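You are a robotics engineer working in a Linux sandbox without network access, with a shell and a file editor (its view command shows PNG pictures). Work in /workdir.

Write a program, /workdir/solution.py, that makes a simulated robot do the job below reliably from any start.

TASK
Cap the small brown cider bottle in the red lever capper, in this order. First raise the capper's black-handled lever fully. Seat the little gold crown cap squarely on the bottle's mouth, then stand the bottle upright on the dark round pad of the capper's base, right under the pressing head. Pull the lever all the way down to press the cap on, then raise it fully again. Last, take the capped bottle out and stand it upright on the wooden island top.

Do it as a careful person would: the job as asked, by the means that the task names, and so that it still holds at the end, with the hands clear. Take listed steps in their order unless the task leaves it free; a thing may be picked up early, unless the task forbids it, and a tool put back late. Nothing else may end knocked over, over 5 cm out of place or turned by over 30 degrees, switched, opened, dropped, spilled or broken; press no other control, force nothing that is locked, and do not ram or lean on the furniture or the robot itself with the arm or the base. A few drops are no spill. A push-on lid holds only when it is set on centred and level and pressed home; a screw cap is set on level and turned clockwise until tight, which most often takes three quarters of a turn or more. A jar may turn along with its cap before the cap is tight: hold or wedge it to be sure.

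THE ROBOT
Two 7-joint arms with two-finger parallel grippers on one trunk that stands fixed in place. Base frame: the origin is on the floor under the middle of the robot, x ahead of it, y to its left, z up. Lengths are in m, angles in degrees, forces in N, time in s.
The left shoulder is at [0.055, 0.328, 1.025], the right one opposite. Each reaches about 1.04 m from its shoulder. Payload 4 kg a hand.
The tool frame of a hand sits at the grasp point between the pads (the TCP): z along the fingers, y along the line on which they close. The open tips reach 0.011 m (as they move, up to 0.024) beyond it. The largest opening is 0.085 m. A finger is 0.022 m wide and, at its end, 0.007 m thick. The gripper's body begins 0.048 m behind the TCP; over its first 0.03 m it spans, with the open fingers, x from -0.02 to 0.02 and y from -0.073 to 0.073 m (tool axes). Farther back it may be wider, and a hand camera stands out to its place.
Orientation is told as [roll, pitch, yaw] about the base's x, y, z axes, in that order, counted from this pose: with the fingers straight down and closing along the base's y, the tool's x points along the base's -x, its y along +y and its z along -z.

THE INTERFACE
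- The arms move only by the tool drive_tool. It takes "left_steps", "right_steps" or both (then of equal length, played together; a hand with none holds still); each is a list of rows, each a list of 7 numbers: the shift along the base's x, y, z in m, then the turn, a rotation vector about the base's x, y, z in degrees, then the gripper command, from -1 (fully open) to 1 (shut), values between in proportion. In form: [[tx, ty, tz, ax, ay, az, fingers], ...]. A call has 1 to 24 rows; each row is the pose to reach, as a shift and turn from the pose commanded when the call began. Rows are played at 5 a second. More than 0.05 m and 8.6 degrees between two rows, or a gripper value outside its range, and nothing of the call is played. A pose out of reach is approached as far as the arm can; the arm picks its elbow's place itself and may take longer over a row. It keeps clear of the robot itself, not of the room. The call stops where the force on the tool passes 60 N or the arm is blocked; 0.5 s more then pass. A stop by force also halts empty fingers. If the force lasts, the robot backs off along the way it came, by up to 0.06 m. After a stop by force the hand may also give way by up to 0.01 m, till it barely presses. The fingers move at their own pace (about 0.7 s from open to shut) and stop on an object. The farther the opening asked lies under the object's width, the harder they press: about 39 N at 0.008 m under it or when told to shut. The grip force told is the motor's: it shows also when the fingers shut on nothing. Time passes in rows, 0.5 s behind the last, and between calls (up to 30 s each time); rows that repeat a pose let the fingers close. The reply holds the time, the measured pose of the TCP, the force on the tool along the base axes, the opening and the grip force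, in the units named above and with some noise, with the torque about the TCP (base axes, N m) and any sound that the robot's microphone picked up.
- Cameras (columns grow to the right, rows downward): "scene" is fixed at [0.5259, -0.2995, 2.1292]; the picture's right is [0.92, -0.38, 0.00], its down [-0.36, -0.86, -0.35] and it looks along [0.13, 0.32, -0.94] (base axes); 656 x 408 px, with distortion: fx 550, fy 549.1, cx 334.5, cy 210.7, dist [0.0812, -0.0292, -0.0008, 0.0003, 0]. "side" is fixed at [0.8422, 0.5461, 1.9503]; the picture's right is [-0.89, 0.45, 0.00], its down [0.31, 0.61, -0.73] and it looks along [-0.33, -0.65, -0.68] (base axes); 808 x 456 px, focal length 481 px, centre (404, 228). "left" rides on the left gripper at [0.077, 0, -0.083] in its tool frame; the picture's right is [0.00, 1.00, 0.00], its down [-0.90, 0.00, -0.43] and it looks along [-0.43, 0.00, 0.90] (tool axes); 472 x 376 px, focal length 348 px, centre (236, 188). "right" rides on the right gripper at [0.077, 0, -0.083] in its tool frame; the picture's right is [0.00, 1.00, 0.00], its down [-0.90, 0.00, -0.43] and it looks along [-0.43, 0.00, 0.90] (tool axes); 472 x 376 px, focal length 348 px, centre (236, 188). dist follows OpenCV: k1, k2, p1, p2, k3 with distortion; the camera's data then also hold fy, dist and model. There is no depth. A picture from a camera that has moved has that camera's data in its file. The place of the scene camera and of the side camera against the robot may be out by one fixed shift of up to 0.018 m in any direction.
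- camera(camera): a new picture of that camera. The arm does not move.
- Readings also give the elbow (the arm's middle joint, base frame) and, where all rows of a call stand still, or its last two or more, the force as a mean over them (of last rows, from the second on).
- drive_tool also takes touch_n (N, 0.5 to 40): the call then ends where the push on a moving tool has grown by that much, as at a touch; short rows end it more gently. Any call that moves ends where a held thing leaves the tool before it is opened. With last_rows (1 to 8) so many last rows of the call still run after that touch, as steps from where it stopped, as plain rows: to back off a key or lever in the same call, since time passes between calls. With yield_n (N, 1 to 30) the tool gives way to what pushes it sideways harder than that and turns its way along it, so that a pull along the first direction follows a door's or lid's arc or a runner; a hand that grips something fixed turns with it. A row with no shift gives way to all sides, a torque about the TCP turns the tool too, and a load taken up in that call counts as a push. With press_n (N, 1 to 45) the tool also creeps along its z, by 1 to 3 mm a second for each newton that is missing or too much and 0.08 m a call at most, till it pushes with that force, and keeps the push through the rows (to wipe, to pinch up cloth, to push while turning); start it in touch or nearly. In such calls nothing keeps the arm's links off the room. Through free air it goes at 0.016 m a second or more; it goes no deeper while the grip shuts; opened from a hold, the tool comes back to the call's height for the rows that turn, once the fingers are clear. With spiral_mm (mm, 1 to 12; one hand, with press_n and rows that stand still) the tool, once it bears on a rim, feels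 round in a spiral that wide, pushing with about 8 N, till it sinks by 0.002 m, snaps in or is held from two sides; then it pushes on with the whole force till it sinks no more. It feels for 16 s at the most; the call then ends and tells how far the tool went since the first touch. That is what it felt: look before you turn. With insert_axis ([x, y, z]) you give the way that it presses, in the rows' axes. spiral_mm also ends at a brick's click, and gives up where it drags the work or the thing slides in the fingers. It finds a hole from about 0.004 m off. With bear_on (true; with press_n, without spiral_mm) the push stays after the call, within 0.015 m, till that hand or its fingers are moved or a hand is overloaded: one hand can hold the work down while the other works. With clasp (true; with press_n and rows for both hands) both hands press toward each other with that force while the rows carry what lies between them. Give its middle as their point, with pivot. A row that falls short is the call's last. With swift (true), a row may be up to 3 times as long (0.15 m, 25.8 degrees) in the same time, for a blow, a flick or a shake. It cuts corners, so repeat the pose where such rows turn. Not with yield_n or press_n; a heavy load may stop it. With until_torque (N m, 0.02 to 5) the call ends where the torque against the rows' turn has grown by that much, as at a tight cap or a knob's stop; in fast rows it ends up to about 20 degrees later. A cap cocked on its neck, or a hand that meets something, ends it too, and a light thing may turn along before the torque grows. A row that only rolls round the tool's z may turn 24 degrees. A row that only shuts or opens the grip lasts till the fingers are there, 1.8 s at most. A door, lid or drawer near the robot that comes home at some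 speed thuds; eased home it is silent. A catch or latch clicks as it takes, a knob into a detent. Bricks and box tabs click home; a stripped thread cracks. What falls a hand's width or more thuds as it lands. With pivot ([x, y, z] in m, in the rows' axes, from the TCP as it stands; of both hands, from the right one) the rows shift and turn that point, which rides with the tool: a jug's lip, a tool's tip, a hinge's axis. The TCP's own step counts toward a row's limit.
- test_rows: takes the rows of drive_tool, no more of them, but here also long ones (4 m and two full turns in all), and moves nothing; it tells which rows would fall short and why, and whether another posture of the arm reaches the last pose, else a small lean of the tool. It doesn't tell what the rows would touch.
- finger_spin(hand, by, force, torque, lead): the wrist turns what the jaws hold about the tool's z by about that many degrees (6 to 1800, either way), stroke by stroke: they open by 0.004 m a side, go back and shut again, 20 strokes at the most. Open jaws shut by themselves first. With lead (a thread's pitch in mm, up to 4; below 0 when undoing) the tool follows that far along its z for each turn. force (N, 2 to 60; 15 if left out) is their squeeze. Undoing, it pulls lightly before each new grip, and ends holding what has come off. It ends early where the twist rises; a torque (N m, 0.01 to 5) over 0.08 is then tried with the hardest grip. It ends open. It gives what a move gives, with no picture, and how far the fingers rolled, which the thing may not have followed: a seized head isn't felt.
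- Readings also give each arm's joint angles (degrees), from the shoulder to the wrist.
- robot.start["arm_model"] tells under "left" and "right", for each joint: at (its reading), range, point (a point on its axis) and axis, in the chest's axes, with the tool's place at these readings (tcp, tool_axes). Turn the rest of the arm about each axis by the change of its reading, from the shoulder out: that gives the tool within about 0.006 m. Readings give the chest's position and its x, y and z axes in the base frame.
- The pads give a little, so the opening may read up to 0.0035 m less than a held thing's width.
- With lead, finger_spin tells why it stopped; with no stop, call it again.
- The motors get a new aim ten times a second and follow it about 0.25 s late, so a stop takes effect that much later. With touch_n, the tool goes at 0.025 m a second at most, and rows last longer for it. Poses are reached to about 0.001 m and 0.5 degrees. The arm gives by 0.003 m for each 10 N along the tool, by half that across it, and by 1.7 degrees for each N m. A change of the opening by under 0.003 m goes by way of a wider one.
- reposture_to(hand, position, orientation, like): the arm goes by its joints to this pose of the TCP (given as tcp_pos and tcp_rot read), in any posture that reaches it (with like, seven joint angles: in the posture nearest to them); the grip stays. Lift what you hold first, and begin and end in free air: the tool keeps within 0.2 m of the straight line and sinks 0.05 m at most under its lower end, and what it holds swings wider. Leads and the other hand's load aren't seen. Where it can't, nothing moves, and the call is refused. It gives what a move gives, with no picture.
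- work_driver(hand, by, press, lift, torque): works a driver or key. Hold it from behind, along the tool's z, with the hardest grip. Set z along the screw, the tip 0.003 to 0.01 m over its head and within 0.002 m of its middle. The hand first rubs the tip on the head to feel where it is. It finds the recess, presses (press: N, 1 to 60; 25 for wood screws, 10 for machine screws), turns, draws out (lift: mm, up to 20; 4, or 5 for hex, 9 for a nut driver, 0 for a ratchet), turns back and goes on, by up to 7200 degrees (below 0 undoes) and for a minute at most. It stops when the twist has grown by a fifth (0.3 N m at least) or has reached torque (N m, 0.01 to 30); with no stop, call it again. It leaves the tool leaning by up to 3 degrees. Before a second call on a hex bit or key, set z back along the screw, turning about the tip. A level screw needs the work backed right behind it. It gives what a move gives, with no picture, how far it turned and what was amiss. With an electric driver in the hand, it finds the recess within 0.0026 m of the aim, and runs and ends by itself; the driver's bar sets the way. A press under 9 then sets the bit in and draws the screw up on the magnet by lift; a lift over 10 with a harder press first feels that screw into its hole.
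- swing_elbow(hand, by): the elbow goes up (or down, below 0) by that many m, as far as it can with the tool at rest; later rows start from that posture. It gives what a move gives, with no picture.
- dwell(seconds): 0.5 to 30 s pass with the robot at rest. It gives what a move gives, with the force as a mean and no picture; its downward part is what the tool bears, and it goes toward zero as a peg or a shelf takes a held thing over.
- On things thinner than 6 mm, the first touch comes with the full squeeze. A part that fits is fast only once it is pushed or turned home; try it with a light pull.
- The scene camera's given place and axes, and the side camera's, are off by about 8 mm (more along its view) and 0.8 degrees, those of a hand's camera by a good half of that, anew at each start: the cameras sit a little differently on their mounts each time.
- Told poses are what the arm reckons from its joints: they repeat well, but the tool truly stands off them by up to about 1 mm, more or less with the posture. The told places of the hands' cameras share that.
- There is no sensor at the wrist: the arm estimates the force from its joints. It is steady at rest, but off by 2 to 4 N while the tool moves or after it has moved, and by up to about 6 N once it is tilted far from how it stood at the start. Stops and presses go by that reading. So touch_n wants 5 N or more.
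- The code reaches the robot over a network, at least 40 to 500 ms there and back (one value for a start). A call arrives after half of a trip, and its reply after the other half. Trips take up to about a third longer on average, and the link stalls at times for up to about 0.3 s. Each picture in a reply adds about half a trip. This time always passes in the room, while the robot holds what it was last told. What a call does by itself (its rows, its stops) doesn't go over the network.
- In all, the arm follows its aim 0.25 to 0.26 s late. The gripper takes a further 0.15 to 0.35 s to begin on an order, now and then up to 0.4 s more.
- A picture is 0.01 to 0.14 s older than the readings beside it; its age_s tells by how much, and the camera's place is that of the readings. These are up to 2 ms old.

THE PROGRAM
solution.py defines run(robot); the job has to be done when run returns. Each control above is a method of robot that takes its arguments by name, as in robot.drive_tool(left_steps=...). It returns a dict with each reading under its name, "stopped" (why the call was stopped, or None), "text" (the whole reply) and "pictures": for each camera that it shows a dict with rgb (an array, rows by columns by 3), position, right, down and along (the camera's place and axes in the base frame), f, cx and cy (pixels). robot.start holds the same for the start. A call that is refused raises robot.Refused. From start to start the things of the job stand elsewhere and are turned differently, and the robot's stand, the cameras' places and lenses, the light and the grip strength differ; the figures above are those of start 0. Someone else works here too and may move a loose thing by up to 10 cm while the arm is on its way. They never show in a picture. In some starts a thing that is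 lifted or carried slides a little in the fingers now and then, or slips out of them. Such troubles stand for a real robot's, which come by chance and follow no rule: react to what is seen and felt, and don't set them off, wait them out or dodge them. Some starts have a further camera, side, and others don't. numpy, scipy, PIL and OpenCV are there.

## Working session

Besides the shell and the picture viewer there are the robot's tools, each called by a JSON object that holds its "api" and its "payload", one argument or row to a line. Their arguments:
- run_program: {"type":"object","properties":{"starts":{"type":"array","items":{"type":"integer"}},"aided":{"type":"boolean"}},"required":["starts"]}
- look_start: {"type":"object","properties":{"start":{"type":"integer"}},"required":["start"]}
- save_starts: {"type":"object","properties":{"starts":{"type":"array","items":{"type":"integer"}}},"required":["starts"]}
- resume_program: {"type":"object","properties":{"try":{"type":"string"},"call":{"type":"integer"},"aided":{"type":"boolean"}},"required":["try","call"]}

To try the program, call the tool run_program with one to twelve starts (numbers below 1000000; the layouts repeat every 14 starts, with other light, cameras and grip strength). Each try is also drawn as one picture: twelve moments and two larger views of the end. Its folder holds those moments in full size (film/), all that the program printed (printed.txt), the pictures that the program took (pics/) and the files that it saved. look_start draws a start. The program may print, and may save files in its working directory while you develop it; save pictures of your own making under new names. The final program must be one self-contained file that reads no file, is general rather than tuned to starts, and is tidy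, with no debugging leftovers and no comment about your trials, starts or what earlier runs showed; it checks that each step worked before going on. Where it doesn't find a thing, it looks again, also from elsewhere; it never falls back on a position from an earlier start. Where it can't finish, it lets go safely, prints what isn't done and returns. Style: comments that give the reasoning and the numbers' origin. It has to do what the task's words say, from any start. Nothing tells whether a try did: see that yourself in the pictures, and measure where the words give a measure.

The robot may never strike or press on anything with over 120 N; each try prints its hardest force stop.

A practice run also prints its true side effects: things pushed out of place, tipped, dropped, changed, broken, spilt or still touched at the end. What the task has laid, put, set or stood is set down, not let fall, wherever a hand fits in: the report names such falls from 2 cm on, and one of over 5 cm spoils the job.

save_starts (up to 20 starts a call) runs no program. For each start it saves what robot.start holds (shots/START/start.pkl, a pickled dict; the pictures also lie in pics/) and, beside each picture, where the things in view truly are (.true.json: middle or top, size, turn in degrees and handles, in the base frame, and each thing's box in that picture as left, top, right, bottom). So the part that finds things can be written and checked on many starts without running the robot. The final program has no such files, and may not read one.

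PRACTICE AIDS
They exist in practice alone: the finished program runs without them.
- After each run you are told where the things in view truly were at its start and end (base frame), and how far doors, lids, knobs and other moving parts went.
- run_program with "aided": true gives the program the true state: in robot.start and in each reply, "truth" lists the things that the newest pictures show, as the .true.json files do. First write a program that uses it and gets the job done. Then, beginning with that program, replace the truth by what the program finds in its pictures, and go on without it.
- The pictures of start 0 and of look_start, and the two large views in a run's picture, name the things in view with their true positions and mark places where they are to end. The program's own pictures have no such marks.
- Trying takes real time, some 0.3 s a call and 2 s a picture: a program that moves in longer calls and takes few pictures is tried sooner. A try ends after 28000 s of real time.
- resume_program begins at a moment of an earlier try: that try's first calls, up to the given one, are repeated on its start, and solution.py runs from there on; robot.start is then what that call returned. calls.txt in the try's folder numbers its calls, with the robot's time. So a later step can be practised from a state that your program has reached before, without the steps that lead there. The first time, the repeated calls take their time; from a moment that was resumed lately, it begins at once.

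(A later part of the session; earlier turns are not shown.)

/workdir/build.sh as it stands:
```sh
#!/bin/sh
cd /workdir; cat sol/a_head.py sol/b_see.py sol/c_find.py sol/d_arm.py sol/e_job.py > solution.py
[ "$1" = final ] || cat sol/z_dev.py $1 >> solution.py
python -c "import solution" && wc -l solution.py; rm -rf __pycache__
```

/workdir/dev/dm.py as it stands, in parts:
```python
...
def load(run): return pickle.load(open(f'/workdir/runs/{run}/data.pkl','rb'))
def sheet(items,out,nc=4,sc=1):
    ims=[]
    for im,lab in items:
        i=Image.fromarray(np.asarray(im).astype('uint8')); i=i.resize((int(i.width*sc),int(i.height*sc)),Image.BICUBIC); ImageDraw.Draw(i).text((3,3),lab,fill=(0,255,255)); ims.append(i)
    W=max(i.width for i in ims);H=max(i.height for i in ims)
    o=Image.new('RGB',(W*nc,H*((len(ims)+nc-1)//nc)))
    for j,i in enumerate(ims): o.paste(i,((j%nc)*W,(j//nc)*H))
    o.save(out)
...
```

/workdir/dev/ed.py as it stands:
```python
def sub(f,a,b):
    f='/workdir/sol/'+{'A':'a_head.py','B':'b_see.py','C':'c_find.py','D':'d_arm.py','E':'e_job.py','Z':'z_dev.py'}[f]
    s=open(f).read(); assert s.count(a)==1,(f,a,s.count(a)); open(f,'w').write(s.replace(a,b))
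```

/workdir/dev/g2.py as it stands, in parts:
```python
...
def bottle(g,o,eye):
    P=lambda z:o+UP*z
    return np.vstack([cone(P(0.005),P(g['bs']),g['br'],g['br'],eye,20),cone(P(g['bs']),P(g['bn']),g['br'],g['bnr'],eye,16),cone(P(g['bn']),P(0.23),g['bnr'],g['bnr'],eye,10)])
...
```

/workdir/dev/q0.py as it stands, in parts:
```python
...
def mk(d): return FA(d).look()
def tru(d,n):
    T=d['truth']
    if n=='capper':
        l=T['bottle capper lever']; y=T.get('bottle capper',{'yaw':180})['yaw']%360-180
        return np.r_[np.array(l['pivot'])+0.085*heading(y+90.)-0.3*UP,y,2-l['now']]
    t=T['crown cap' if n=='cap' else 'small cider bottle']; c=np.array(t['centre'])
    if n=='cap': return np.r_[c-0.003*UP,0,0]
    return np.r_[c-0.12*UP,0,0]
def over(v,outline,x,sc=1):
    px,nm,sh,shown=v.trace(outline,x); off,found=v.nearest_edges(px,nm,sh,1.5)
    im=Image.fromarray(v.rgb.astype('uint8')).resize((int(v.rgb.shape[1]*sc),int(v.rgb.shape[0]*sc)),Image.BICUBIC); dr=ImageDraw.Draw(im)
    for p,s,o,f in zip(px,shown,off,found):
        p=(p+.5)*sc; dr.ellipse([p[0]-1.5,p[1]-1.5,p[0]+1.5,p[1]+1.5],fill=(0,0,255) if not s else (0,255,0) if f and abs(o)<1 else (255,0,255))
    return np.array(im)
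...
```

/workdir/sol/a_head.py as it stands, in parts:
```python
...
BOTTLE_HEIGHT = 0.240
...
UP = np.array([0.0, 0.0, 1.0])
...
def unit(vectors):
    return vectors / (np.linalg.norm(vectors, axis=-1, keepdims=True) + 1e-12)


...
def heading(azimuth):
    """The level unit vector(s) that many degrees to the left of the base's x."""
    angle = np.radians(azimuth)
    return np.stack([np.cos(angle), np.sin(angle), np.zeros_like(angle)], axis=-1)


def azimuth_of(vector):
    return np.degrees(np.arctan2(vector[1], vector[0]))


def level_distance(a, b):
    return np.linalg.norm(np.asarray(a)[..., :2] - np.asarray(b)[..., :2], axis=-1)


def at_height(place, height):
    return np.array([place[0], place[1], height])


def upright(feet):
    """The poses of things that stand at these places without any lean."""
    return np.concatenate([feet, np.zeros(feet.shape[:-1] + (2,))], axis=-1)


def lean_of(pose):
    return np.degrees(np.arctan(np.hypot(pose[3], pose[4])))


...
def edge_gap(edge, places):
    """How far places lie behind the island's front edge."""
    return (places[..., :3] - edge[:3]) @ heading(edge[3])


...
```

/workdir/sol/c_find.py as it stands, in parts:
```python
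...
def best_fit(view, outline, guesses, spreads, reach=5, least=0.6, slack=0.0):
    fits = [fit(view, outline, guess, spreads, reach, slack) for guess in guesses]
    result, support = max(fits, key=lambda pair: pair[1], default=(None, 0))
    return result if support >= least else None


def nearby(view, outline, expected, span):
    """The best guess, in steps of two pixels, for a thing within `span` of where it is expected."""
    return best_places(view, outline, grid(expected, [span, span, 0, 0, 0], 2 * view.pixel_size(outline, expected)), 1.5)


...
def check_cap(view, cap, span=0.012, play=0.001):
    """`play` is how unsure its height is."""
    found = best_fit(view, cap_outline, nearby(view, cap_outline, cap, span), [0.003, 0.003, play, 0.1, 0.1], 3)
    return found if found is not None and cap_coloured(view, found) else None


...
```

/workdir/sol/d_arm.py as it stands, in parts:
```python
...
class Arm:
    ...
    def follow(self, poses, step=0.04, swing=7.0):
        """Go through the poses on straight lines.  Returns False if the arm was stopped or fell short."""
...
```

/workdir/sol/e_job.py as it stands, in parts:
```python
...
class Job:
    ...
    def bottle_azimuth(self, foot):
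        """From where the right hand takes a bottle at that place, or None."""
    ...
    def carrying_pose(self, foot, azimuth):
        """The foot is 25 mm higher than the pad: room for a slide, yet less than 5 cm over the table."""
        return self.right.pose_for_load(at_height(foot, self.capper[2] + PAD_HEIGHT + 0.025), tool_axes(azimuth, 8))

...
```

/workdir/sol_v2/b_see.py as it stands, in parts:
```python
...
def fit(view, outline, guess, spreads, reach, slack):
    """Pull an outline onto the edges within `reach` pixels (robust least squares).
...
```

```bash
cd /workdir; cat dev/q0.py; echo ------; cat dev/q13.py; echo ------; cat dev/q12.py; echo -----; cat dev/sm.py; grep -n "bottle\[2\]\|bottle\[:3\]\|foot\[2\]\|home" sol/*.py | grep -v "^sol/core\|^sol/motion"
```

```text
"""Offline harness on data.pkl of the complete program."""
import sys,pickle,glob,os,numpy as np,cv2
from PIL import Image, ImageDraw
sys.path.insert(0,'/workdir/dev')
from dm import load,sheet
exec(''.join(open('/workdir/sol/'+f).read() for f in ('a_head.py','b_see.py','c_find.py','d_arm.py','e_job.py')))
class FA(Arm):
    def __init__(s,d): s.place,s.axes,s.eye,s.eye_axes,s.width,s.d=d['place'],d['axes'],d['eye'],d['eye_axes'],d['width'],d
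    def picture(s): return s.d['pic']
def mk(d): return FA(d).look()
def tru(d,n):
    T=d['truth']
    if n=='capper':
        l=T['bottle capper lever']; y=T.get('bottle capper',{'yaw':180})['yaw']%360-180
        return np.r_[np.array(l['pivot'])+0.085*heading(y+90.)-0.3*UP,y,2-l['now']]
    t=T['crown cap' if n=='cap' else 'small cider bottle']; c=np.array(t['centre'])
    if n=='cap': return np.r_[c-0.003*UP,0,0]
    return np.r_[c-0.12*UP,0,0]
def over(v,outline,x,sc=1):
    px,nm,sh,shown=v.trace(outline,x); off,found=v.nearest_edges(px,nm,sh,1.5)
    im=Image.fromarray(v.rgb.astype('uint8')).resize((int(v.rgb.shape[1]*sc),int(v.rgb.shape[0]*sc)),Image.BICUBIC); dr=ImageDraw.Draw(im)
    for p,s,o,f in zip(px,shown,off,found):
        p=(p+.5)*sc; dr.ellipse([p[0]-1.5,p[1]-1.5,p[0]+1.5,p[1]+1.5],fill=(0,0,255) if not s else (0,255,0) if f and abs(o)<1 else (255,0,255))
    return np.array(im)
OUT=dict(pad_rim=pad_rim_outline,plate=plate_outline,lever=lever_outline,bottle=bottle_outline,mouth=mouth_outline,cap=cap_outline,front_edge=front_edge_outline)
def show(items,nc=3,sc=1,out='/tmp/s.png'):
    ims=[]
    for run,k in items:
        d=load(run)[k]; v=mk(d); im=v.rgb
        ims+= [(over(v,OUT[n],r,sc),f'{run} {k} {d["tag"]} {n} {s:.2f}') for n,s,r,t,l in d['fits'] if r is not None and n in OUT] or [(cv2.resize(v.rgb,None,fx=sc,fy=sc),f'{run} {k} {d["tag"]}')]
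    sheet(ims,out,nc)
if __name__=='__main__':
    show([(sys.argv[1],int(k)) for k in sys.argv[2:]])
------
from q0 import *
rng=np.random.default_rng(0); R={}
for run in sorted(os.path.basename(p) for a in ('017','018','019_start23') for p in glob.glob(f'/workdir/runs/{a}*')):
    D=load(run)
    for k,d in enumerate(D):
        if d['tag'].startswith(('inspect_bottle','look_at_bottle','take_bottle')) and d['fits'] and (k%2==0 or d['fits'][0][1]<0.7):
            v=mk(d); t=tru(d,'bottle'); t[2]=d['fits'][0][2][2]; key=d['tag'][:4]+str(round(float(level_distance(t,v.place)),1)); los=unit((t[:3]-v.place)*[1,1,0])
            for neg in (0,1):
                g=t+np.r_[(rng.uniform(0.04,0.08) if neg else 0.005)*heading(rng.uniform(0,360)),0,0]
                if level_distance(g,v.place)<0.06: continue
                G=[g]+nearby(v,bottle_outline,g,0.012)
                for zs,sl in ((0,0.0006),(0,0.001),(0.001,0.0006),(0.002,0.0006)):
                    r,s=max((fit(v,bottle_outline,x,[0.005,0.005,zs,0,0],10,sl) for x in G),key=lambda p:p[1])
                    if neg and level_distance(r,t)<0.012: continue
                    R.setdefault((key,zs,sl),[[],[]])[neg].append((s,(r-t)[:3]@los*1e3))
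for k,(p,n) in sorted(R.items()):
    p=np.array(p); n=np.array(n); print(k,len(p),'pos',np.sort(p[:,0])[:4].round(2),'depth sd %.1f max %.1f'%(p[:,1].std(),np.abs(p[:,1]).max()),'neg',np.sort(n[:,0])[-4:].round(2))
------
"""True mount error of the right camera, from all pictures with true poses."""
from q0 import *
from scipy.optimize import least_squares
def obs(d):
    out=[]
    for n,s,r,t,l in d['fits']:
        if s<l or r is None: continue
        if n=='plate': t=tru(d,'capper')
        elif n=='lever': t=tru(d,'capper')
        elif n=='pad_rim': t=tru(d,'capper')
        elif n in('bottle','mouth') and d['truth']['small cider bottle']['tilt']==0 and not d['tag'].startswith(('bring','straight')): t=tru(d,'bottle')
        elif n=='cap' and not d['tag'].startswith('watch'): t=tru(d,'cap')
        else: continue
        v=mk(d); px,nm,sh,shown=v.trace(OUT[n],r); off,f=v.nearest_edges(px,nm,sh,2); ok=f&shown
        out.append((d,OUT[n],t,(px+off[:,None]*nm)[ok],nm[ok],ok))
    return out
def solve(D,cam):
    O=[o for d in D if d['cam']==cam and d['tag']!='survey' for o in obs(d)]
    def res(m):
        R=[]
        for d,o,t,p,nm,ok in O:
            v=View.__new__(View); v.focal=d['pic']['f']; v.centre=np.array([d['pic']['cx'],d['pic']['cy']])-.5
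            v.place=d['place']+d['axes']@(d['eye']+m[:3]); v.axes=d['axes']@turn(m[3:])@d['eye_axes']
            q=np.vstack([v.pixels(x) for x,_ in o(t,v.place)])[ok]; R.append(np.sum((q-p)*nm,1))
        return np.concatenate(R)
    r=least_squares(res,np.zeros(6),x_scale=[.001]*3+[.005]*3,loss='soft_l1'); return r.x,np.median(np.abs(r.fun))
if __name__=='__main__':
  np.set_printoptions(precision=2,suppress=True,linewidth=200)
  for run in sorted(os.path.basename(p) for a in sys.argv[1:] for p in glob.glob(f'/workdir/runs/{a}*')):
    D=load(run); z=[r[2]-.86 for d in D for n,s,r,t,l in d['fits'] if n=='plate'][0]; out=[]
    for cam in ('right','left'):
        m,e=solve(D,cam); out+=[cam[0],(m[:3]*1e3).round(1),np.degrees(m[3:]).round(2),round(e,2)]
    print(run[9:],f'z {z*1e3:4.1f}',*out)
-----
"""Summary of logs: python dev/sm.py 015"""
import sys,glob,re,ast,collections,numpy as np
S=collections.defaultdict(list)
for f in sorted(sum((glob.glob(f'/workdir/runs/{p}*/log.txt') for p in sys.argv[1:]),[])):
    run=f.split('/')[-2]; tag=''
    for l in open(f):
        m=re.match(r'#(\d+) PIC (\d+) (\w+) (\S*)',l)
        if m: tag=m[4].replace('<lambda>','L'); pic=m[2]; continue
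        if 'STOP' in l: print(run,l.strip())
        if 'sound' in l or 'heard' in l: print(run,l[:45],l[l.rindex(']')+1:].strip()[:100])
        m=re.match(r'\s+fit (\w+) ([\d.]+)( REJECTED)?(.*)',l)
        if m:
            e=re.search(r'ERR (\[.*?\])',l); e=np.array(ast.literal_eval(e[1])) if e else np.zeros(3)
            if m[3]: print(run,'pic',pic,tag,l.strip()[:120])
            else: S[tag,m[1]].append((float(m[2]),np.hypot(*e[:2]),run[4:],pic))
for k,v in S.items():
    s=np.array([x[0] for x in v]); e=np.array([x[1] for x in v])
    print(f'{k[0]:34s}{k[1]:11s} n{len(v):3d} sup min {s.min():.2f} ({v[s.argmin()][2]}:{v[s.argmin()][3]}) med {np.median(s):.2f}  err med {np.median(e):.1f} max {e.max():.1f} ({v[e.argmax()][2]}:{v[e.argmax()][3]})')
sol/c_find.py:108:    return None if found is None else upright(at_height(found, bottle[2]))
sol/d_arm.py:149:    foot, shoulder, top = (bottle[:3] + height * UP for height in (0, 0.135, BOTTLE_HEIGHT - 0.01))
sol/d_arm.py:214:    return [(bottle[:3] - back * heading(azimuth) + rise * UP, tool_axes(azimuth, 8)) for back, rise in stops]
sol/e_job.py:35:        self.home = None         # where the bottle first stood
sol/e_job.py:128:        self.home = self.bottle if self.home is None else self.home
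sol/e_job.py:254:        mouth = bottle[:3] + BOTTLE_HEIGHT * UP
sol/e_job.py:336:            foot = self.bottle[:3] + (BOTTLE_HEIGHT + rise) * UP - back * heading(azimuth)
sol/e_job.py:364:        mouth = bottle[:3] + BOTTLE_HEIGHT * UP
sol/e_job.py:387:        self.carry_bottle(self.bottle[:3] if clear else self.free_spot())
sol/e_job.py:392:        on_edge = self.home[:3] - edge_gap(self.edge, self.home) * inward
sol/e_job.py:492:        arm, start = self.right, self.bottle[:3]
sol/e_job.py:550:        feet = grounded(self.capper, np.linspace(arm.load_pose()[:3], self.bottle[:3], 50))
sol/e_job.py:556:        self.stand_bottle(foot[2])
sol/e_job.py:567:        distance = min(0.07, 0.07 - (arm.aim - self.bottle[:3]) @ back)
sol/e_job.py:570:        rise = self.bottle[2] + 0.34 - arm.aim[2]
```

```bash
cd /workdir; cp -r sol sol_v3; cd dev; python - <<'EOF'
from ed import sub
sub('C','''    """Glass mirrors the room near its rim, so the search lands some pixels inside; the long reach mends that."""
    guesses = [bottle] + nearby(view, bottle_outline, bottle, 0.012)
    return best_fit(view, bottle_outline, guesses, [0.005, 0.005, 0, 0, 0], reach=10, least=0.5, slack=0.0006)''',
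'''    """Glass mirrors the room near its rim, so the search lands some pixels inside; the long reach mends that.

    The height is fitted too, since the table's is only known to 5 mm.
    """
    guesses = [bottle] + nearby(view, bottle_outline, bottle, 0.012)
    return best_fit(view, bottle_outline, guesses, [0.005, 0.005, 0.0015, 0, 0], reach=10, least=0.55, slack=0.0006)''')
sub('C','''[0.01, 0.001, 0.01], 10, 0.45, 0.0004)''','''[0.01, 0.001, 0.01], 10, 0.45, 0.0006)''')
sub('C','''    guesses = nearby(view, mouth_outline, bottle, 0.015)
    found = best_fit(view, mouth_outline, guesses, [0.003, 0.003, 0.002, 0, 0], reach=3)
    return None if found is None else upright(at_height(found, bottle[2]))''',
'''    guesses = nearby(view, mouth_outline, bottle, 0.015)
    return best_fit(view, mouth_outline, guesses, [0.003, 0.003, 0.002, 0, 0], reach=3)''')
sub('E','''        on_edge = self.home[:3] - edge_gap(self.edge, self.home) * inward''','''        on_edge = at_height(self.home, self.capper[2]) - edge_gap(self.edge, self.home) * inward''')
sub('E','''            arm.follow([self.carrying_pose(foot, azimuth_of(arm.aim_axes[:, 2]))], step=0.015, swing=4)
''','''            azimuth = self.bottle_azimuth(foot)
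            azimuth = azimuth_of(arm.aim_axes[:, 2]) if azimuth is None else azimuth
            arm.follow([self.carrying_pose(foot, azimuth)], step=0.015, swing=4)
''')
EOF
cat > q14.py <<'EOF'
from q0 import *
rng=np.random.default_rng(0); R={}
for run in sorted(os.path.basename(p) for a in ('017','018','019_start23') for p in glob.glob(f'/workdir/runs/{a}*')):
    D=load(run)
    for k,d in enumerate(D):
        if d['tag'].startswith(('inspect_bottle','look_at_bottle','take_bottle')) and d['fits'] and (k%2==0 or d['fits'][0][1]<0.7):
            v=mk(d); t=tru(d,'bottle'); tz=t[2]; t[2]=d['fits'][0][2][2]; key=d['tag'][:4]+str(round(float(level_distance(t,v.place)),1)); los=unit((t[:3]-v.place)*[1,1,0])
            for neg in (0,1):
                g=t+np.r_[(rng.uniform(0.04,0.08) if neg else 0.005)*heading(rng.uniform(0,360)),0,0]
                if level_distance(g,v.place)<0.06: continue
                G=[g]+nearby(v,bottle_outline,g,0.012)
                r,s=max((fit(v,bottle_outline,x,[0.005,0.005,0.0015,0,0],10,0.0006) for x in G),key=lambda p:p[1])
                if neg and level_distance(r,t)<0.012: continue
                R.setdefault(key,[[],[]])[neg].append((s,(r-t)[:3]@los*1e3,(r[2]-tz)*1e3))
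for k,(p,n) in sorted(R.items()):
    p=np.array(p); n=np.array(n); print(k,len(p),'pos',np.sort(p[:,0])[:4].round(2),'depth sd %.1f max %.1f'%(p[:,1].std(),np.abs(p[:,1]).max()),'z %.1f..%.1f'%(p[:,2].min(),p[:,2].max()),'neg',np.sort(n[:,0])[-4:].round(2))
EOF
time python q14.py
```

```text
insp0.2 50 pos [0.86 0.89 0.89 0.89] depth sd 1.1 max 5.2 z -6.6..-0.6 neg [0.33 0.35 0.37 0.41]
look0.1 53 pos [0.69 0.71 0.73 0.74] depth sd 0.9 max 2.7 z -3.8..1.9 neg [0.62 0.62 0.68 0.7 ]
look0.2 47 pos [0.75 0.82 0.84 0.85] depth sd 1.1 max 3.8 z -2.3..1.8 neg [0.34 0.34 0.36 0.38]
take0.1 39 pos [0.77 0.83 0.85 0.86] depth sd 0.5 max 1.3 z -1.8..2.1 neg [0.31 0.31 0.32 0.34]
real	0m28.602s
user	0m23.709s
sys	0m0.960s
```

```bash
cd /workdir/dev; cat > q15.py <<'EOF'
from q0 import *
rng=np.random.default_rng(0); R={}; bad=[]
for run in sorted(os.path.basename(p) for a in ('017','018','019_start23') for p in glob.glob(f'/workdir/runs/{a}*')):
    D=load(run)
    for k,d in enumerate(D):
        if d['tag'].startswith('inspect_bottle') and d['fits']:
            v=mk(d); t=tru(d,'bottle'); c=tru(d,'cap')
            if abs(c[2]-t[2]-.24)>0.005: continue
            true_off=level_distance(c,t)
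            g=t.copy(); g[2]=d['fits'][0][2][2]
            for zs in (0,0.0015):
                G=[g]+nearby(v,bottle_outline,g,0.012)
                b,s=max((fit(v,bottle_outline,x,[0.005,0.005,zs,0,0],10,0.0006) for x in G),key=lambda p:p[1])
                cap=check_cap(v,b+np.r_[BOTTLE_HEIGHT*UP,0,0]); mouth=b[:3]+BOTTLE_HEIGHT*UP
                if cap is None: print(run,k,zs,'no cap'); continue
                R.setdefault(zs,[]).append((np.linalg.norm(np.cross(cap[:3]-mouth,unit(mouth-v.place)))*1e3,lean_of(cap),true_off*1e3,level_distance(b,t)*1e3))
        if d['tag'].startswith('look_at_bottle') and d['fits']:
            v=mk(d); t=tru(d,'bottle'); t[2]=d['fits'][0][2][2]
            if level_distance(t,v.place)>0.15: continue
            los=unit((t[:3]-v.place)*[1,1,0])
            for _ in range(3):
                g=t+np.r_[rng.uniform(0.015,0.08)*heading(rng.uniform(0,360)),0,0]
                G=[g]+nearby(v,bottle_outline,g,0.012)
                r,s=max((fit(v,bottle_outline,x,[0.005,0.005,0.0015,0,0],10,0.0006) for x in G),key=lambda p:p[1])
                if level_distance(r,t)>0.004 and s>0.5: bad.append((run,k,r)); print(run,k,round(s,2),'depth %.0f side %.0f z %.0f'%((r-t)[:3]@los*1e3,(r-t)[:3]@np.cross(UP,los)*1e3,(r-t)[2]*1e3), 'guess depth %.0f side %.0f'%((g-t)[:3]@los*1e3,(g-t)[:3]@np.cross(UP,los)*1e3))
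for k,v in R.items():
    v=np.array(v); print(k,len(v),'across',np.percentile(v[:,0],[50,90,100]).round(1),'lean',np.percentile(v[:,1],[50,90,100]).round(1),'true',np.percentile(v[:,2],[50,90,100]).round(1),'bottle err',np.percentile(v[:,3],[50,90,100]).round(1))
sheet([(over(mk(load(r)[k]),bottle_outline,x),f'{r} {k}') for r,k,x in bad[:6]],'/tmp/s.png',3)
EOF
time python q15.py
```

```text
017_start203 32 0.54 depth -3 side -59 z -0 guess depth 3 side -54
017_start203 32 0.58 depth 54 side -12 z -16 guess depth 49 side -11
017_start205 51 0.53 depth -25 side -5 z 7 guess depth -30 side 1
017_start212 38 0.62 depth 19 side 3 z -6 guess depth 26 side 15
017_start212 43 0.6 depth -24 side -6 z 6 guess depth -16 side -13
017_start212 68 0.63 depth -53 side -12 z 10 guess depth -63 side -11
017_start212 77 0.74 depth 0 side -59 z 1 guess depth 4 side -42
017_start212 77 0.53 depth 37 side -8 z -10 guess depth 60 side -14
017_start213 39 0.53 depth 46 side -11 z -13 guess depth 64 side -19
017_start213 39 0.57 depth -23 side -5 z 2 guess depth -29 side -14
017_start213 39 0.73 depth 4 side -1 z -2 guess depth 43 side -10
017_start214 21 0.69 depth 9 side 2 z -3 guess depth 24 side 21
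017_start214 32 0.62 depth -53 side -12 z 6 guess depth -46 side -26
017_start217 37 0.73 depth 14 side -3 z -4 guess depth 58 side -5
017_start217 45 0.73 depth 12 side -2 z -3 guess depth 38 side -15
017_start217 45 0.54 depth -34 side -7 z 5 guess depth -26 side -10
017_start217 69 0.67 depth -41 side 9 z 3 guess depth -51 side 14
018_start218 35 0.62 depth 13 side -66 z -11 guess depth 23 side -71
018_start218 55 0.57 depth -20 side -4 z 6 guess depth -16 side -14
018_start218 55 0.68 depth 18 side 4 z -6 guess depth 46 side 6
018_start219 38 0.57 depth -56 side 13 z 2 guess depth -44 side 15
018_start219 47 0.57 depth 51 side -68 z 3 guess depth 24 side -56
018_start219 57 0.53 depth 18 side 3 z -4 guess depth 49 side -13
018_start220 21 0.56 depth -9 side -1 z 3 guess depth -20 side -13
018_start220 32 0.58 depth 52 side 11 z -14 guess depth 79 side -1
018_start221 32 0.54 depth -56 side 13 z -1 guess depth -63 side 13
018_start221 41 0.7 depth 7 side -0 z -2 guess depth 21 side -17
018_start221 41 0.67 depth -55 side -11 z 12 guess depth -52 side -4
018_start221 51 0.61 depth -23 side 6 z 6 guess depth -25 side -8
018_start222 27 0.54 depth 83 side 20 z -2 guess depth 74 side 19
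018_start222 47 0.57 depth -26 side -6 z 8 guess depth -25 side -19
018_start222 57 0.61 depth 48 side 11 z -15 guess depth 75 side -0
018_start222 57 0.54 depth -37 side -8 z 11 guess depth -51 side -14
018_start223 54 0.57 depth -17 side -4 z 3 guess depth -20 side -22
018_start224 40 0.55 depth 48 side -12 z -17 guess depth 56 side -21
018_start225 33 0.57 depth -25 side -5 z 6 guess depth -19 side -18
018_start226 21 0.53 depth -9 side -2 z 2 guess depth -22 side 0
018_start226 21 0.52 depth -51 side 12 z 1 guess depth -42 side 4
018_start226 32 0.65 depth -53 side -12 z 9 guess depth -60 side -18
018_start228 21 0.54 depth -14 side -5 z 8 guess depth -28 side -3
018_start228 21 0.73 depth 7 side 0 z 1 guess depth 27 side -0
018_start228 41 0.69 depth 4 side -3 z -2 guess depth 7 side -18
018_start229 21 0.57 depth -40 side 8 z 11 guess depth -55 side 6
018_start229 33 0.53 depth 13 side 2 z -8 guess depth 51 side 6
019_start231 42 0.63 depth 9 side -4 z 0 guess depth 23 side 6
019_start232 21 0.53 depth -17 side -4 z 4 guess depth -15 side -23
019_start232 52 0.56 depth 7 side 2 z 1 guess depth 27 side 23
019_start233 44 0.56 depth 17 side -0 z -9 guess depth 48 side 13
019_start233 76 0.53 depth -25 side -8 z 5 guess depth -20 side 6
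019_start234 40 0.53 depth -48 side -11 z 7 guess depth -64 side -7
019_start234 60 0.6 depth -25 side -6 z 7 guess depth -22 side 6
019_start234 70 0.59 depth -12 side -4 z 3 guess depth -15 side -19
019_start234 70 0.59 depth -12 side -4 z 3 guess depth -22 side -8
019_start235 32 0.53 depth 18 side 4 z -6 guess depth 32 side -8
0 121 across [0.9 1.8 3. ] lean [0.9 1.5 3.4] true [1.  2.2 3.6] bottle err [2.3 4.  6.6]
0.0015 121 across [1.1 1.9 3. ] lean [1.4 2.2 3.6] true [1.  2.2 3.6] bottle err [2.5 4.  5.6]
real	0m37.095s
user	0m35.897s
sys	0m0.870s
```

```bash
cd /workdir/dev; python - <<'EOF'
from ed import sub
sub('C','''    The height is fitted too, since the table's is only known to 5 mm.
''','''    The height is fitted too, since the table's is only known to 5 mm.  One flank
    alone would give a support of a half, so clearly more is asked for.
''')
sub('C','reach=10, least=0.55, slack=0.0006)','reach=10, least=0.62, slack=0.0006)')
EOF
cd ..; ./build.sh
```

```text
1398 solution.py
```

{"api": "run_program", "payload": {
  "starts": [236,237,238,239,240,241,242,243,244,245,246,247],
  "aided": true
}}

```text
start 236: the program ran to its end; ended at 211 s after 164 calls; force stops 0; side effects: none; picture: runs/021_start236/film.png
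truly, at the start (base frame, m): bottle capper lever middle [0.794, 0.017, 1.13], turned to 10.0 degrees (shut -88.0, open 10.0); crown cap middle [0.59, 0.053, 0.863], turned 54.0 degrees; small cider bottle mouth top [0.565, 0.261, 1.1], turned -2.0 degrees; small cider bottle middle [0.565, 0.261, 0.98], turned -2.0 degrees; bottle capper bottle stand top [0.794, -0.06, 0.88], turned -180.0 degrees; bottling island top [0.6, 0.05, 0.86], turned 90.0 degrees
truly, at the end (base frame, m): bottle capper lever middle [0.794, -0.138, 1.325], turned to -88.0 degrees (shut -88.0, open 10.0); crown cap middle [0.606, 0.263, 1.103], turned 69.0 degrees; small cider bottle mouth top [0.606, 0.262, 1.1], turned 1.0 degrees; small cider bottle middle [0.606, 0.262, 0.98], turned 1.0 degrees; bottle capper bottle stand top [0.794, -0.06, 0.88], turned -180.0 degrees; bottling island top [0.6, 0.05, 0.86], turned 90.0 degrees
truly, parts that move: bottle capper lever turns from -88 (shut) to 10 (open) degrees: 10 at the start, -88 to 10 on the way, -88 at the end; cider vat tap turns from 0 (shut) to 60 (open) degrees: 0 at the start, 0 to 0 on the way, 0 at the end; bottling island middle top drawer slides from 0 (shut) to 190 (open) mm: 0 at the start, 0 to 0 on the way, 0 at the end; cider vat lid turns from 0 (shut) to 100 (open) degrees: -0 at the start, -0 to -0 on the way, -0 at the end; bottling island middle middle drawer slides from 0 (shut) to 190 (open) mm: 0 at the start, 0 to 0 on the way, 0 at the end; bottling island right top drawer slides from 0 (shut) to 190 (open) mm: -0 at the start, -0 to -0 on the way, -0 at the end; cherry stoner stone drawer slides from 0 (shut) to 75 (open) mm: 0 at the start, 0 to 0 on the way, 0 at the end

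start 237: the program ran to its end; ended at 250 s after 163 calls; force stops 0; side effects: none; picture: runs/021_start237/film.png
truly, at the start (base frame, m): bottle capper lever middle [0.73, -0.135, 1.13], turned to 10.0 degrees (shut -88.0, open 10.0); crown cap middle [0.612, -0.103, 0.863], turned -66.0 degrees; small cider bottle mouth top [0.569, 0.135, 1.1], turned -135.0 degrees; small cider bottle middle [0.569, 0.135, 0.98], turned -135.0 degrees; bottle capper bottle stand top [0.73, -0.212, 0.88], turned -180.0 degrees; bottling island top [0.6, -0.05, 0.86], turned 90.0 degrees
truly, at the end (base frame, m): bottle capper lever middle [0.73, -0.29, 1.325], turned to -88.0 degrees (shut -88.0, open 10.0); crown cap middle [0.607, 0.139, 1.103], turned -55.0 degrees; small cider bottle mouth top [0.607, 0.139, 1.1], turned -137.0 degrees; small cider bottle middle [0.607, 0.139, 0.98], turned -137.0 degrees; bottle capper bottle stand top [0.73, -0.212, 0.88], turned -180.0 degrees; bottling island top [0.6, -0.05, 0.86], turned 90.0 degrees
truly, parts that move: bottle capper lever turns from -88 (shut) to 10 (open) degrees: 10 at the start, -88 to 10 on the way, -88 at the end; cider vat tap turns from 0 (shut) to 60 (open) degrees: 0 at the start, 0 to 0 on the way, 0 at the end; bottling island middle top drawer slides from 0 (shut) to 190 (open) mm: 0 at the start, 0 to 0 on the way, 0 at the end; cider vat lid turns from 0 (shut) to 100 (open) degrees: -0 at the start, -0 to -0 on the way, -0 at the end; bottling island middle middle drawer slides from 0 (shut) to 190 (open) mm: 0 at the start, 0 to 0 on the way, 0 at the end; bottling island right top drawer slides from 0 (shut) to 190 (open) mm: -0 at the start, -0 to -0 on the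 way, -0 at the end; cherry stoner stone drawer slides from 0 (shut) to 75 (open) mm: 0 at the start, 0 to 0 on the way, 0 at the end

start 238: the program ran to its end; ended at 262 s after 160 calls; force stops 0; side effects: none; picture: runs/021_start238/film.png
truly, at the start (base frame, m): bottle capper lever middle [0.77, -0.033, 1.13], turned to 10.0 degrees (shut -88.0, open 10.0); crown cap middle [0.599, -0.027, 0.863], turned -116.0 degrees; small cider bottle mouth top [0.606, 0.166, 1.1], turned 10.0 degrees; small cider bottle middle [0.606, 0.166, 0.98], turned 10.0 degrees; bottle capper bottle stand top [0.77, -0.11, 0.88], turned -180.0 degrees; bottling island top [0.6, 0.0, 0.86], turned 90.0 degrees
truly, at the end (base frame, m): bottle capper lever middle [0.77, -0.188, 1.325], turned to -88.0 degrees (shut -88.0, open 10.0); crown cap middle [0.606, 0.17, 1.103], turned -105.0 degrees; small cider bottle mouth top [0.607, 0.171, 1.1], turned 10.0 degrees; small cider bottle middle [0.607, 0.171, 0.98], turned 10.0 degrees; bottle capper bottle stand top [0.77, -0.11, 0.88], turned -180.0 degrees; bottling island top [0.6, 0.0, 0.86], turned 90.0 degrees
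truly, parts that move: bottle capper lever turns from -88 (shut) to 10 (open) degrees: 10 at the start, -88 to 10 on the way, -88 at the end; cider vat tap turns from 0 (shut) to 60 (open) degrees: 0 at the start, 0 to 0 on the way, 0 at the end; bottling island middle top drawer slides from 0 (shut) to 190 (open) mm: 0 at the start, 0 to 0 on the way, 0 at the end; cider vat lid turns from 0 (shut) to 100 (open) degrees: -0 at the start, -0 to -0 on the way, -0 at the end; bottling island right top drawer slides from 0 (shut) to 190 (open) mm: -0 at the start, -0 to -0 on the way, -0 at the end; bottling island middle middle drawer slides from 0 (shut) to 190 (open) mm: 0 at the start, 0 to 0 on the way, 0 at the end

start 239: the program ran to its end; ended at 208 s after 168 calls; force stops 0; side effects: none; picture: runs/021_start239/film.png
truly, at the start (base frame, m): bottle capper lever middle [0.765, -0.033, 1.13], turned to 10.0 degrees (shut -88.0, open 10.0); crown cap middle [0.564, -0.013, 0.863], turned 150.0 degrees; small cider bottle mouth top [0.587, 0.242, 1.1], turned 86.0 degrees; small cider bottle middle [0.587, 0.242, 0.98], turned 86.0 degrees; bottle capper bottle stand top [0.765, -0.11, 0.88], turned -180.0 degrees; bottling island top [0.6, 0.0, 0.86], turned 90.0 degrees
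truly, at the end (base frame, m): bottle capper lever middle [0.765, -0.188, 1.325], turned to -88.0 degrees (shut -88.0, open 10.0); crown cap middle [0.608, 0.241, 1.103], turned 167.0 degrees; small cider bottle mouth top [0.609, 0.241, 1.1], turned 85.0 degrees; small cider bottle middle [0.609, 0.241, 0.98], turned 85.0 degrees; bottle capper bottle stand top [0.765, -0.11, 0.88], turned -180.0 degrees; bottling island top [0.6, 0.0, 0.86], turned 90.0 degrees
truly, parts that move: bottle capper lever turns from -88 (shut) to 10 (open) degrees: 10 at the start, -88 to 10 on the way, -88 at the end; cider vat tap turns from 0 (shut) to 60 (open) degrees: 0 at the start, 0 to 0 on the way, 0 at the end; bottling island middle top drawer slides from 0 (shut) to 190 (open) mm: 0 at the start, 0 to 0 on the way, 0 at the end; cider vat lid turns from 0 (shut) to 100 (open) degrees: -0 at the start, -0 to -0 on the way, -0 at the end; bottling island right top drawer slides from 0 (shut) to 190 (open) mm: -0 at the start, -0 to -0 on the way, -0 at the end; bottling island left top drawer slides from 0 (shut) to 190 (open) mm: 0 at the start, 0 to 0 on the way, 0 at the end

start 240: the program ran to its end; ended at 267 s after 165 calls; force stops 0; side effects: none; picture: runs/021_start240/film.png
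truly, at the start (base frame, m): bottle capper lever middle [0.73, -0.067, 1.13], turned to 10.0 degrees (shut -88.0, open 10.0); crown cap middle [0.555, 0.019, 0.863], turned 104.0 degrees; small cider bottle mouth top [0.572, 0.194, 1.1], turned 91.0 degrees; small cider bottle middle [0.572, 0.194, 0.98], turned 91.0 degrees; bottle capper bottle stand top [0.73, -0.144, 0.88], turned -180.0 degrees; bottling island top [0.6, 0.0, 0.86], turned 90.0 degrees
truly, at the end (base frame, m): bottle capper lever middle [0.73, -0.222, 1.325], turned to -88.0 degrees (shut -88.0, open 10.0); crown cap middle [0.605, 0.198, 1.103], turned 115.0 degrees; small cider bottle mouth top [0.604, 0.197, 1.1], turned 89.0 degrees; small cider bottle middle [0.604, 0.197, 0.98], turned 89.0 degrees; bottle capper bottle stand top [0.73, -0.144, 0.88], turned -180.0 degrees; bottling island top [0.6, 0.0, 0.86], turned 90.0 degrees
truly, parts that move: bottle capper lever turns from -88 (shut) to 10 (open) degrees: 10 at the start, -88 to 10 on the way, -88 at the end; cider vat tap turns from 0 (shut) to 60 (open) degrees: 0 at the start, 0 to 0 on the way, 0 at the end; bottling island middle top drawer slides from 0 (shut) to 190 (open) mm: 0 at the start, 0 to 0 on the way, 0 at the end; cider vat lid turns from 0 (shut) to 100 (open) degrees: -0 at the start, -0 to -0 on the way, -0 at the end; bottling island middle middle drawer slides from 0 (shut) to 190 (open) mm: 0 at the start, 0 to 0 on the way, 0 at the end; bottling island right top drawer slides from 0 (shut) to 190 (open) mm: -0 at the start, -0 to -0 on the way, -0 at the end

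start 241: the program ran to its end; ended at 225 s after 163 calls; force stops 0; side effects: none; picture: runs/021_start241/film.png
truly, at the start (base frame, m): bottle capper lever middle [0.802, -0.033, 1.13], turned to 10.0 degrees (shut -88.0, open 10.0); crown cap middle [0.619, 0.015, 0.863], turned -151.0 degrees; small cider bottle mouth top [0.578, 0.247, 1.1], turned -179.0 degrees; small cider bottle middle [0.578, 0.247, 0.98], turned -179.0 degrees; bottle capper bottle stand top [0.802, -0.11, 0.88], turned -180.0 degrees; bottling island top [0.6, 0.0, 0.86], turned 90.0 degrees
truly, at the end (base frame, m): bottle capper lever middle [0.802, -0.188, 1.325], turned to -88.0 degrees (shut -88.0, open 10.0); crown cap middle [0.608, 0.246, 1.103], turned -138.0 degrees; small cider bottle mouth top [0.608, 0.245, 1.1], turned -180.0 degrees; small cider bottle middle [0.608, 0.245, 0.98], turned -180.0 degrees; bottle capper bottle stand top [0.802, -0.11, 0.88], turned -180.0 degrees; bottling island top [0.6, 0.0, 0.86], turned 90.0 degrees
truly, parts that move: bottle capper lever turns from -88 (shut) to 10 (open) degrees: 10 at the start, -88 to 10 on the way, -88 at the end; cider vat tap turns from 0 (shut) to 60 (open) degrees: 0 at the start, 0 to 0 on the way, 0 at the end; bottling island middle top drawer slides from 0 (shut) to 190 (open) mm: 0 at the start, 0 to 0 on the way, 0 at the end; cider vat lid turns from 0 (shut) to 100 (open) degrees: -0 at the start, -0 to -0 on the way, -0 at the end; bottling island right top drawer slides from 0 (shut) to 190 (open) mm: -0 at the start, -0 to -0 on the way, -0 at the end; bottling island left top drawer slides from 0 (shut) to 190 (open) mm: 0 at the start, 0 to 0 on the way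, 0 at the end; cherry stoner stone drawer slides from 0 (shut) to 75 (open) mm: 0 at the start, 0 to 0 on the way, 0 at the end

start 242: the program ran to its end; ended at 195 s after 164 calls; force stops 0; side effects: none; picture: runs/021_start242/film.png
truly, at the start (base frame, m): bottle capper lever middle [0.73, -0.085, 1.13], turned to 10.0 degrees (shut -88.0, open 10.0); crown cap middle [0.621, -0.078, 0.863], turned -90.0 degrees; small cider bottle mouth top [0.585, 0.186, 1.1], turned 32.0 degrees; small cider bottle middle [0.585, 0.186, 0.98], turned 32.0 degrees; bottle capper bottle stand top [0.73, -0.162, 0.88], turned -180.0 degrees; bottling island top [0.6, 0.0, 0.86], turned 90.0 degrees
truly, at the end (base frame, m): bottle capper lever middle [0.73, -0.24, 1.325], turned to -88.0 degrees (shut -88.0, open 10.0); crown cap middle [0.609, 0.193, 1.103], turned -78.0 degrees; small cider bottle mouth top [0.609, 0.193, 1.1], turned 29.0 degrees; small cider bottle middle [0.609, 0.193, 0.98], turned 29.0 degrees; bottle capper bottle stand top [0.73, -0.162, 0.88], turned 180.0 degrees; bottling island top [0.6, 0.0, 0.86], turned 90.0 degrees
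truly, parts that move: bottle capper lever turns from -88 (shut) to 10 (open) degrees: 10 at the start, -88 to 10 on the way, -88 at the end; cider vat tap turns from 0 (shut) to 60 (open) degrees: 0 at the start, 0 to 0 on the way, 0 at the end; bottling island middle top drawer slides from 0 (shut) to 190 (open) mm: 0 at the start, 0 to 0 on the way, 0 at the end; cider vat lid turns from 0 (shut) to 100 (open) degrees: -0 at the start, -0 to -0 on the way, -0 at the end; bottling island right top drawer slides from 0 (shut) to 190 (open) mm: -0 at the start, -0 to -0 on the way, -0 at the end; bottling island middle middle drawer slides from 0 (shut) to 190 (open) mm: 0 at the start, 0 to 0 on the way, 0 at the end; cherry stoner stone drawer slides from 0 (shut) to 75 (open) mm: 0 at the start, 0 to 0 on the way, 0 at the end

start 243: the program ran to its end; ended at 207 s after 165 calls; force stops 0; side effects: none; picture: runs/021_start243/film.png
truly, at the start (base frame, m): bottle capper lever middle [0.818, -0.083, 1.13], turned to 10.0 degrees (shut -88.0, open 10.0); crown cap middle [0.577, -0.102, 0.863], turned -66.0 degrees; small cider bottle mouth top [0.589, 0.131, 1.1], turned -63.0 degrees; small cider bottle middle [0.589, 0.131, 0.98], turned -63.0 degrees; bottle capper bottle stand top [0.818, -0.16, 0.88], turned -180.0 degrees; bottling island top [0.6, -0.05, 0.86], turned 90.0 degrees
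truly, at the end (base frame, m): bottle capper lever middle [0.818, -0.238, 1.325], turned to -88.0 degrees (shut -88.0, open 10.0); crown cap middle [0.607, 0.135, 1.103], turned -52.0 degrees; small cider bottle mouth top [0.607, 0.135, 1.1], turned -63.0 degrees; small cider bottle middle [0.607, 0.135, 0.98], turned -63.0 degrees; bottle capper bottle stand top [0.818, -0.16, 0.88], turned -180.0 degrees; bottling island top [0.6, -0.05, 0.86], turned 90.0 degrees
truly, parts that move: bottle capper lever turns from -88 (shut) to 10 (open) degrees: 10 at the start, -88 to 10 on the way, -88 at the end; cider vat tap turns from 0 (shut) to 60 (open) degrees: 0 at the start, 0 to 0 on the way, 0 at the end; bottling island middle top drawer slides from 0 (shut) to 190 (open) mm: 0 at the start, 0 to 0 on the way, 0 at the end; cider vat lid turns from 0 (shut) to 100 (open) degrees: -0 at the start, -0 to -0 on the way, -0 at the end; bottling island right top drawer slides from 0 (shut) to 190 (open) mm: -0 at the start, -0 to -0 on the way, -0 at the end; bottling island middle middle drawer slides from 0 (shut) to 190 (open) mm: 0 at the start, 0 to 0 on the way, 0 at the end; cherry stoner stone drawer slides from 0 (shut) to 75 (open) mm: 0 at the start, 0 to 0 on the way, 0 at the end

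start 244: the program ran to its end; ended at 217 s after 164 calls; force stops 0; side effects: none; picture: runs/021_start244/film.png
truly, at the start (base frame, m): bottle capper lever middle [0.73, -0.024, 1.13], turned to 10.0 degrees (shut -88.0, open 10.0); crown cap middle [0.605, 0.065, 0.863], turned 73.0 degrees; small cider bottle mouth top [0.65, 0.266, 1.1], turned 15.0 degrees; small cider bottle middle [0.65, 0.266, 0.98], turned 15.0 degrees; bottle capper bottle stand top [0.73, -0.101, 0.88], turned -180.0 degrees; bottling island top [0.6, 0.05, 0.86], turned 90.0 degrees
truly, at the end (base frame, m): bottle capper lever middle [0.73, -0.179, 1.325], turned to -88.0 degrees (shut -88.0, open 10.0); crown cap middle [0.607, 0.27, 1.103], turned 89.0 degrees; small cider bottle mouth top [0.606, 0.27, 1.1], turned 17.0 degrees; small cider bottle middle [0.606, 0.27, 0.98], turned 17.0 degrees; bottle capper bottle stand top [0.73, -0.101, 0.88], turned -180.0 degrees; bottling island top [0.6, 0.05, 0.86], turned 90.0 degrees
truly, parts that move: bottle capper lever turns from -88 (shut) to 10 (open) degrees: 10 at the start, -88 to 10 on the way, -88 at the end; cider vat tap turns from 0 (shut) to 60 (open) degrees: 0 at the start, 0 to 0 on the way, 0 at the end; bottling island middle top drawer slides from 0 (shut) to 190 (open) mm: 0 at the start, 0 to 0 on the way, 0 at the end; cider vat lid turns from 0 (shut) to 100 (open) degrees: -0 at the start, -0 to -0 on the way, -0 at the end; bottling island middle middle drawer slides from 0 (shut) to 190 (open) mm: 0 at the start, 0 to 0 on the way, 0 at the end; bottling island right top drawer slides from 0 (shut) to 190 (open) mm: -0 at the start, -0 to -0 on the way, -0 at the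 end

start 245: the program ran to its end; ended at 246 s after 164 calls; force stops 0; side effects: none; picture: runs/021_start245/film.png
truly, at the start (base frame, m): bottle capper lever middle [0.862, 0.017, 1.13], turned to 10.0 degrees (shut -88.0, open 10.0); crown cap middle [0.644, 0.012, 0.863], turned 21.0 degrees; small cider bottle mouth top [0.645, 0.265, 1.1], turned -114.0 degrees; small cider bottle middle [0.645, 0.265, 0.98], turned -114.0 degrees; bottle capper bottle stand top [0.862, -0.06, 0.88], turned -180.0 degrees; bottling island top [0.65, 0.05, 0.86], turned 90.0 degrees
truly, at the end (base frame, m): bottle capper lever middle [0.862, -0.138, 1.325], turned to -88.0 degrees (shut -88.0, open 10.0); crown cap middle [0.655, 0.266, 1.103], turned 36.0 degrees; small cider bottle mouth top [0.656, 0.266, 1.1], turned -114.0 degrees; small cider bottle middle [0.656, 0.266, 0.98], turned -114.0 degrees; bottle capper bottle stand top [0.862, -0.06, 0.88], turned -180.0 degrees; bottling island top [0.65, 0.05, 0.86], turned 90.0 degrees
truly, parts that move: bottle capper lever turns from -88 (shut) to 10 (open) degrees: 10 at the start, -88 to 10 on the way, -88 at the end; cider vat tap turns from 0 (shut) to 60 (open) degrees: 0 at the start, 0 to 0 on the way, 0 at the end; bottling island middle top drawer slides from 0 (shut) to 190 (open) mm: 0 at the start, 0 to 0 on the way, 0 at the end; cider vat lid turns from 0 (shut) to 100 (open) degrees: -0 at the start, -0 to -0 on the way, -0 at the end; bottling island right top drawer slides from 0 (shut) to 190 (open) mm: -0 at the start, -0 to -0 on the way, -0 at the end; cherry stoner stone drawer slides from 0 (shut) to 75 (open) mm: 0 at the start, 0 to 0 on the way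, 0 at the end

start 246: the program ran to its end; ended at 264 s after 195 calls; force stops 0; side effects: none; picture: runs/021_start246/film.png
truly, at the start (base frame, m): bottle capper lever middle [0.767, -0.033, 1.13], turned to 10.0 degrees (shut -88.0, open 10.0); crown cap middle [0.564, -0.035, 0.863], turned -65.0 degrees; small cider bottle mouth top [0.596, 0.182, 1.1], turned -47.0 degrees; small cider bottle middle [0.596, 0.182, 0.98], turned -47.0 degrees; bottle capper bottle stand top [0.767, -0.11, 0.88], turned -180.0 degrees; bottling island top [0.6, 0.0, 0.86], turned 90.0 degrees
truly, at the end (base frame, m): bottle capper lever middle [0.767, -0.188, 1.325], turned to -88.0 degrees (shut -88.0, open 10.0); crown cap middle [0.605, 0.177, 1.103], turned -48.0 degrees; small cider bottle mouth top [0.606, 0.18, 1.1], turned -46.0 degrees; small cider bottle middle [0.606, 0.18, 0.98], turned -46.0 degrees; bottle capper bottle stand top [0.767, -0.11, 0.88], turned -180.0 degrees; bottling island top [0.6, 0.0, 0.86], turned 90.0 degrees
truly, parts that move: bottle capper lever turns from -88 (shut) to 10 (open) degrees: 10 at the start, -88 to 10 on the way, -88 at the end; cider vat tap turns from 0 (shut) to 60 (open) degrees: 0 at the start, 0 to 0 on the way, 0 at the end; bottling island middle top drawer slides from 0 (shut) to 190 (open) mm: 0 at the start, 0 to 0 on the way, 0 at the end; cider vat lid turns from 0 (shut) to 100 (open) degrees: -0 at the start, -0 to -0 on the way, -0 at the end; bottling island middle middle drawer slides from 0 (shut) to 190 (open) mm: 0 at the start, 0 to 0 on the way, 0 at the end; bottling island right top drawer slides from 0 (shut) to 190 (open) mm: -0 at the start, -0 to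 -0 on the way, -0 at the end; cherry stoner stone drawer slides from 0 (shut) to 75 (open) mm: 0 at the start, 0 to 0 on the way, 0 at the end

start 247: the program ran to its end; ended at 208 s after 163 calls; force stops 0; side effects: none; picture: runs/021_start247/film.png
truly, at the start (base frame, m): bottle capper lever middle [0.678, -0.033, 1.13], turned to 10.0 degrees (shut -88.0, open 10.0); crown cap middle [0.552, -0.003, 0.863], turned -67.0 degrees; small cider bottle mouth top [0.595, 0.257, 1.1], turned 102.0 degrees; small cider bottle middle [0.595, 0.257, 0.98], turned 102.0 degrees; bottle capper bottle stand top [0.678, -0.11, 0.88], turned -180.0 degrees; bottling island top [0.6, 0.0, 0.86], turned 90.0 degrees; cider vat tap middle [0.812, 0.28, 1.055], turned to 0.0 degrees (shut 0.0, open 60.0)
truly, at the end (base frame, m): bottle capper lever middle [0.678, -0.188, 1.325], turned to -88.0 degrees (shut -88.0, open 10.0); crown cap middle [0.606, 0.26, 1.103], turned -49.0 degrees; small cider bottle mouth top [0.607, 0.26, 1.1], turned 101.0 degrees; small cider bottle middle [0.607, 0.26, 0.98], turned 101.0 degrees; bottle capper bottle stand top [0.678, -0.11, 0.88], turned -180.0 degrees; bottling island top [0.6, 0.0, 0.86], turned 90.0 degrees
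truly, parts that move: bottle capper lever turns from -88 (shut) to 10 (open) degrees: 10 at the start, -88 to 10 on the way, -88 at the end; cider vat tap turns from 0 (shut) to 60 (open) degrees: 0 at the start, 0 to 0 on the way, 0 at the end; bottling island middle top drawer slides from 0 (shut) to 190 (open) mm: 0 at the start, 0 to 0 on the way, 0 at the end; cider vat lid turns from 0 (shut) to 100 (open) degrees: -0 at the start, -0 to -0 on the way, -0 at the end; bottling island right top drawer slides from 0 (shut) to 190 (open) mm: -0 at the start, -0 to -0 on the way, -0 at the end; bottling island middle middle drawer slides from 0 (shut) to 190 (open) mm: 0 at the start, 0 to 0 on the way, 0 at the end; bottling island left top drawer slides from 0 (shut) to 190 (open) mm: 0 at the start, 0 to 0 on the way, 0 at the end
```

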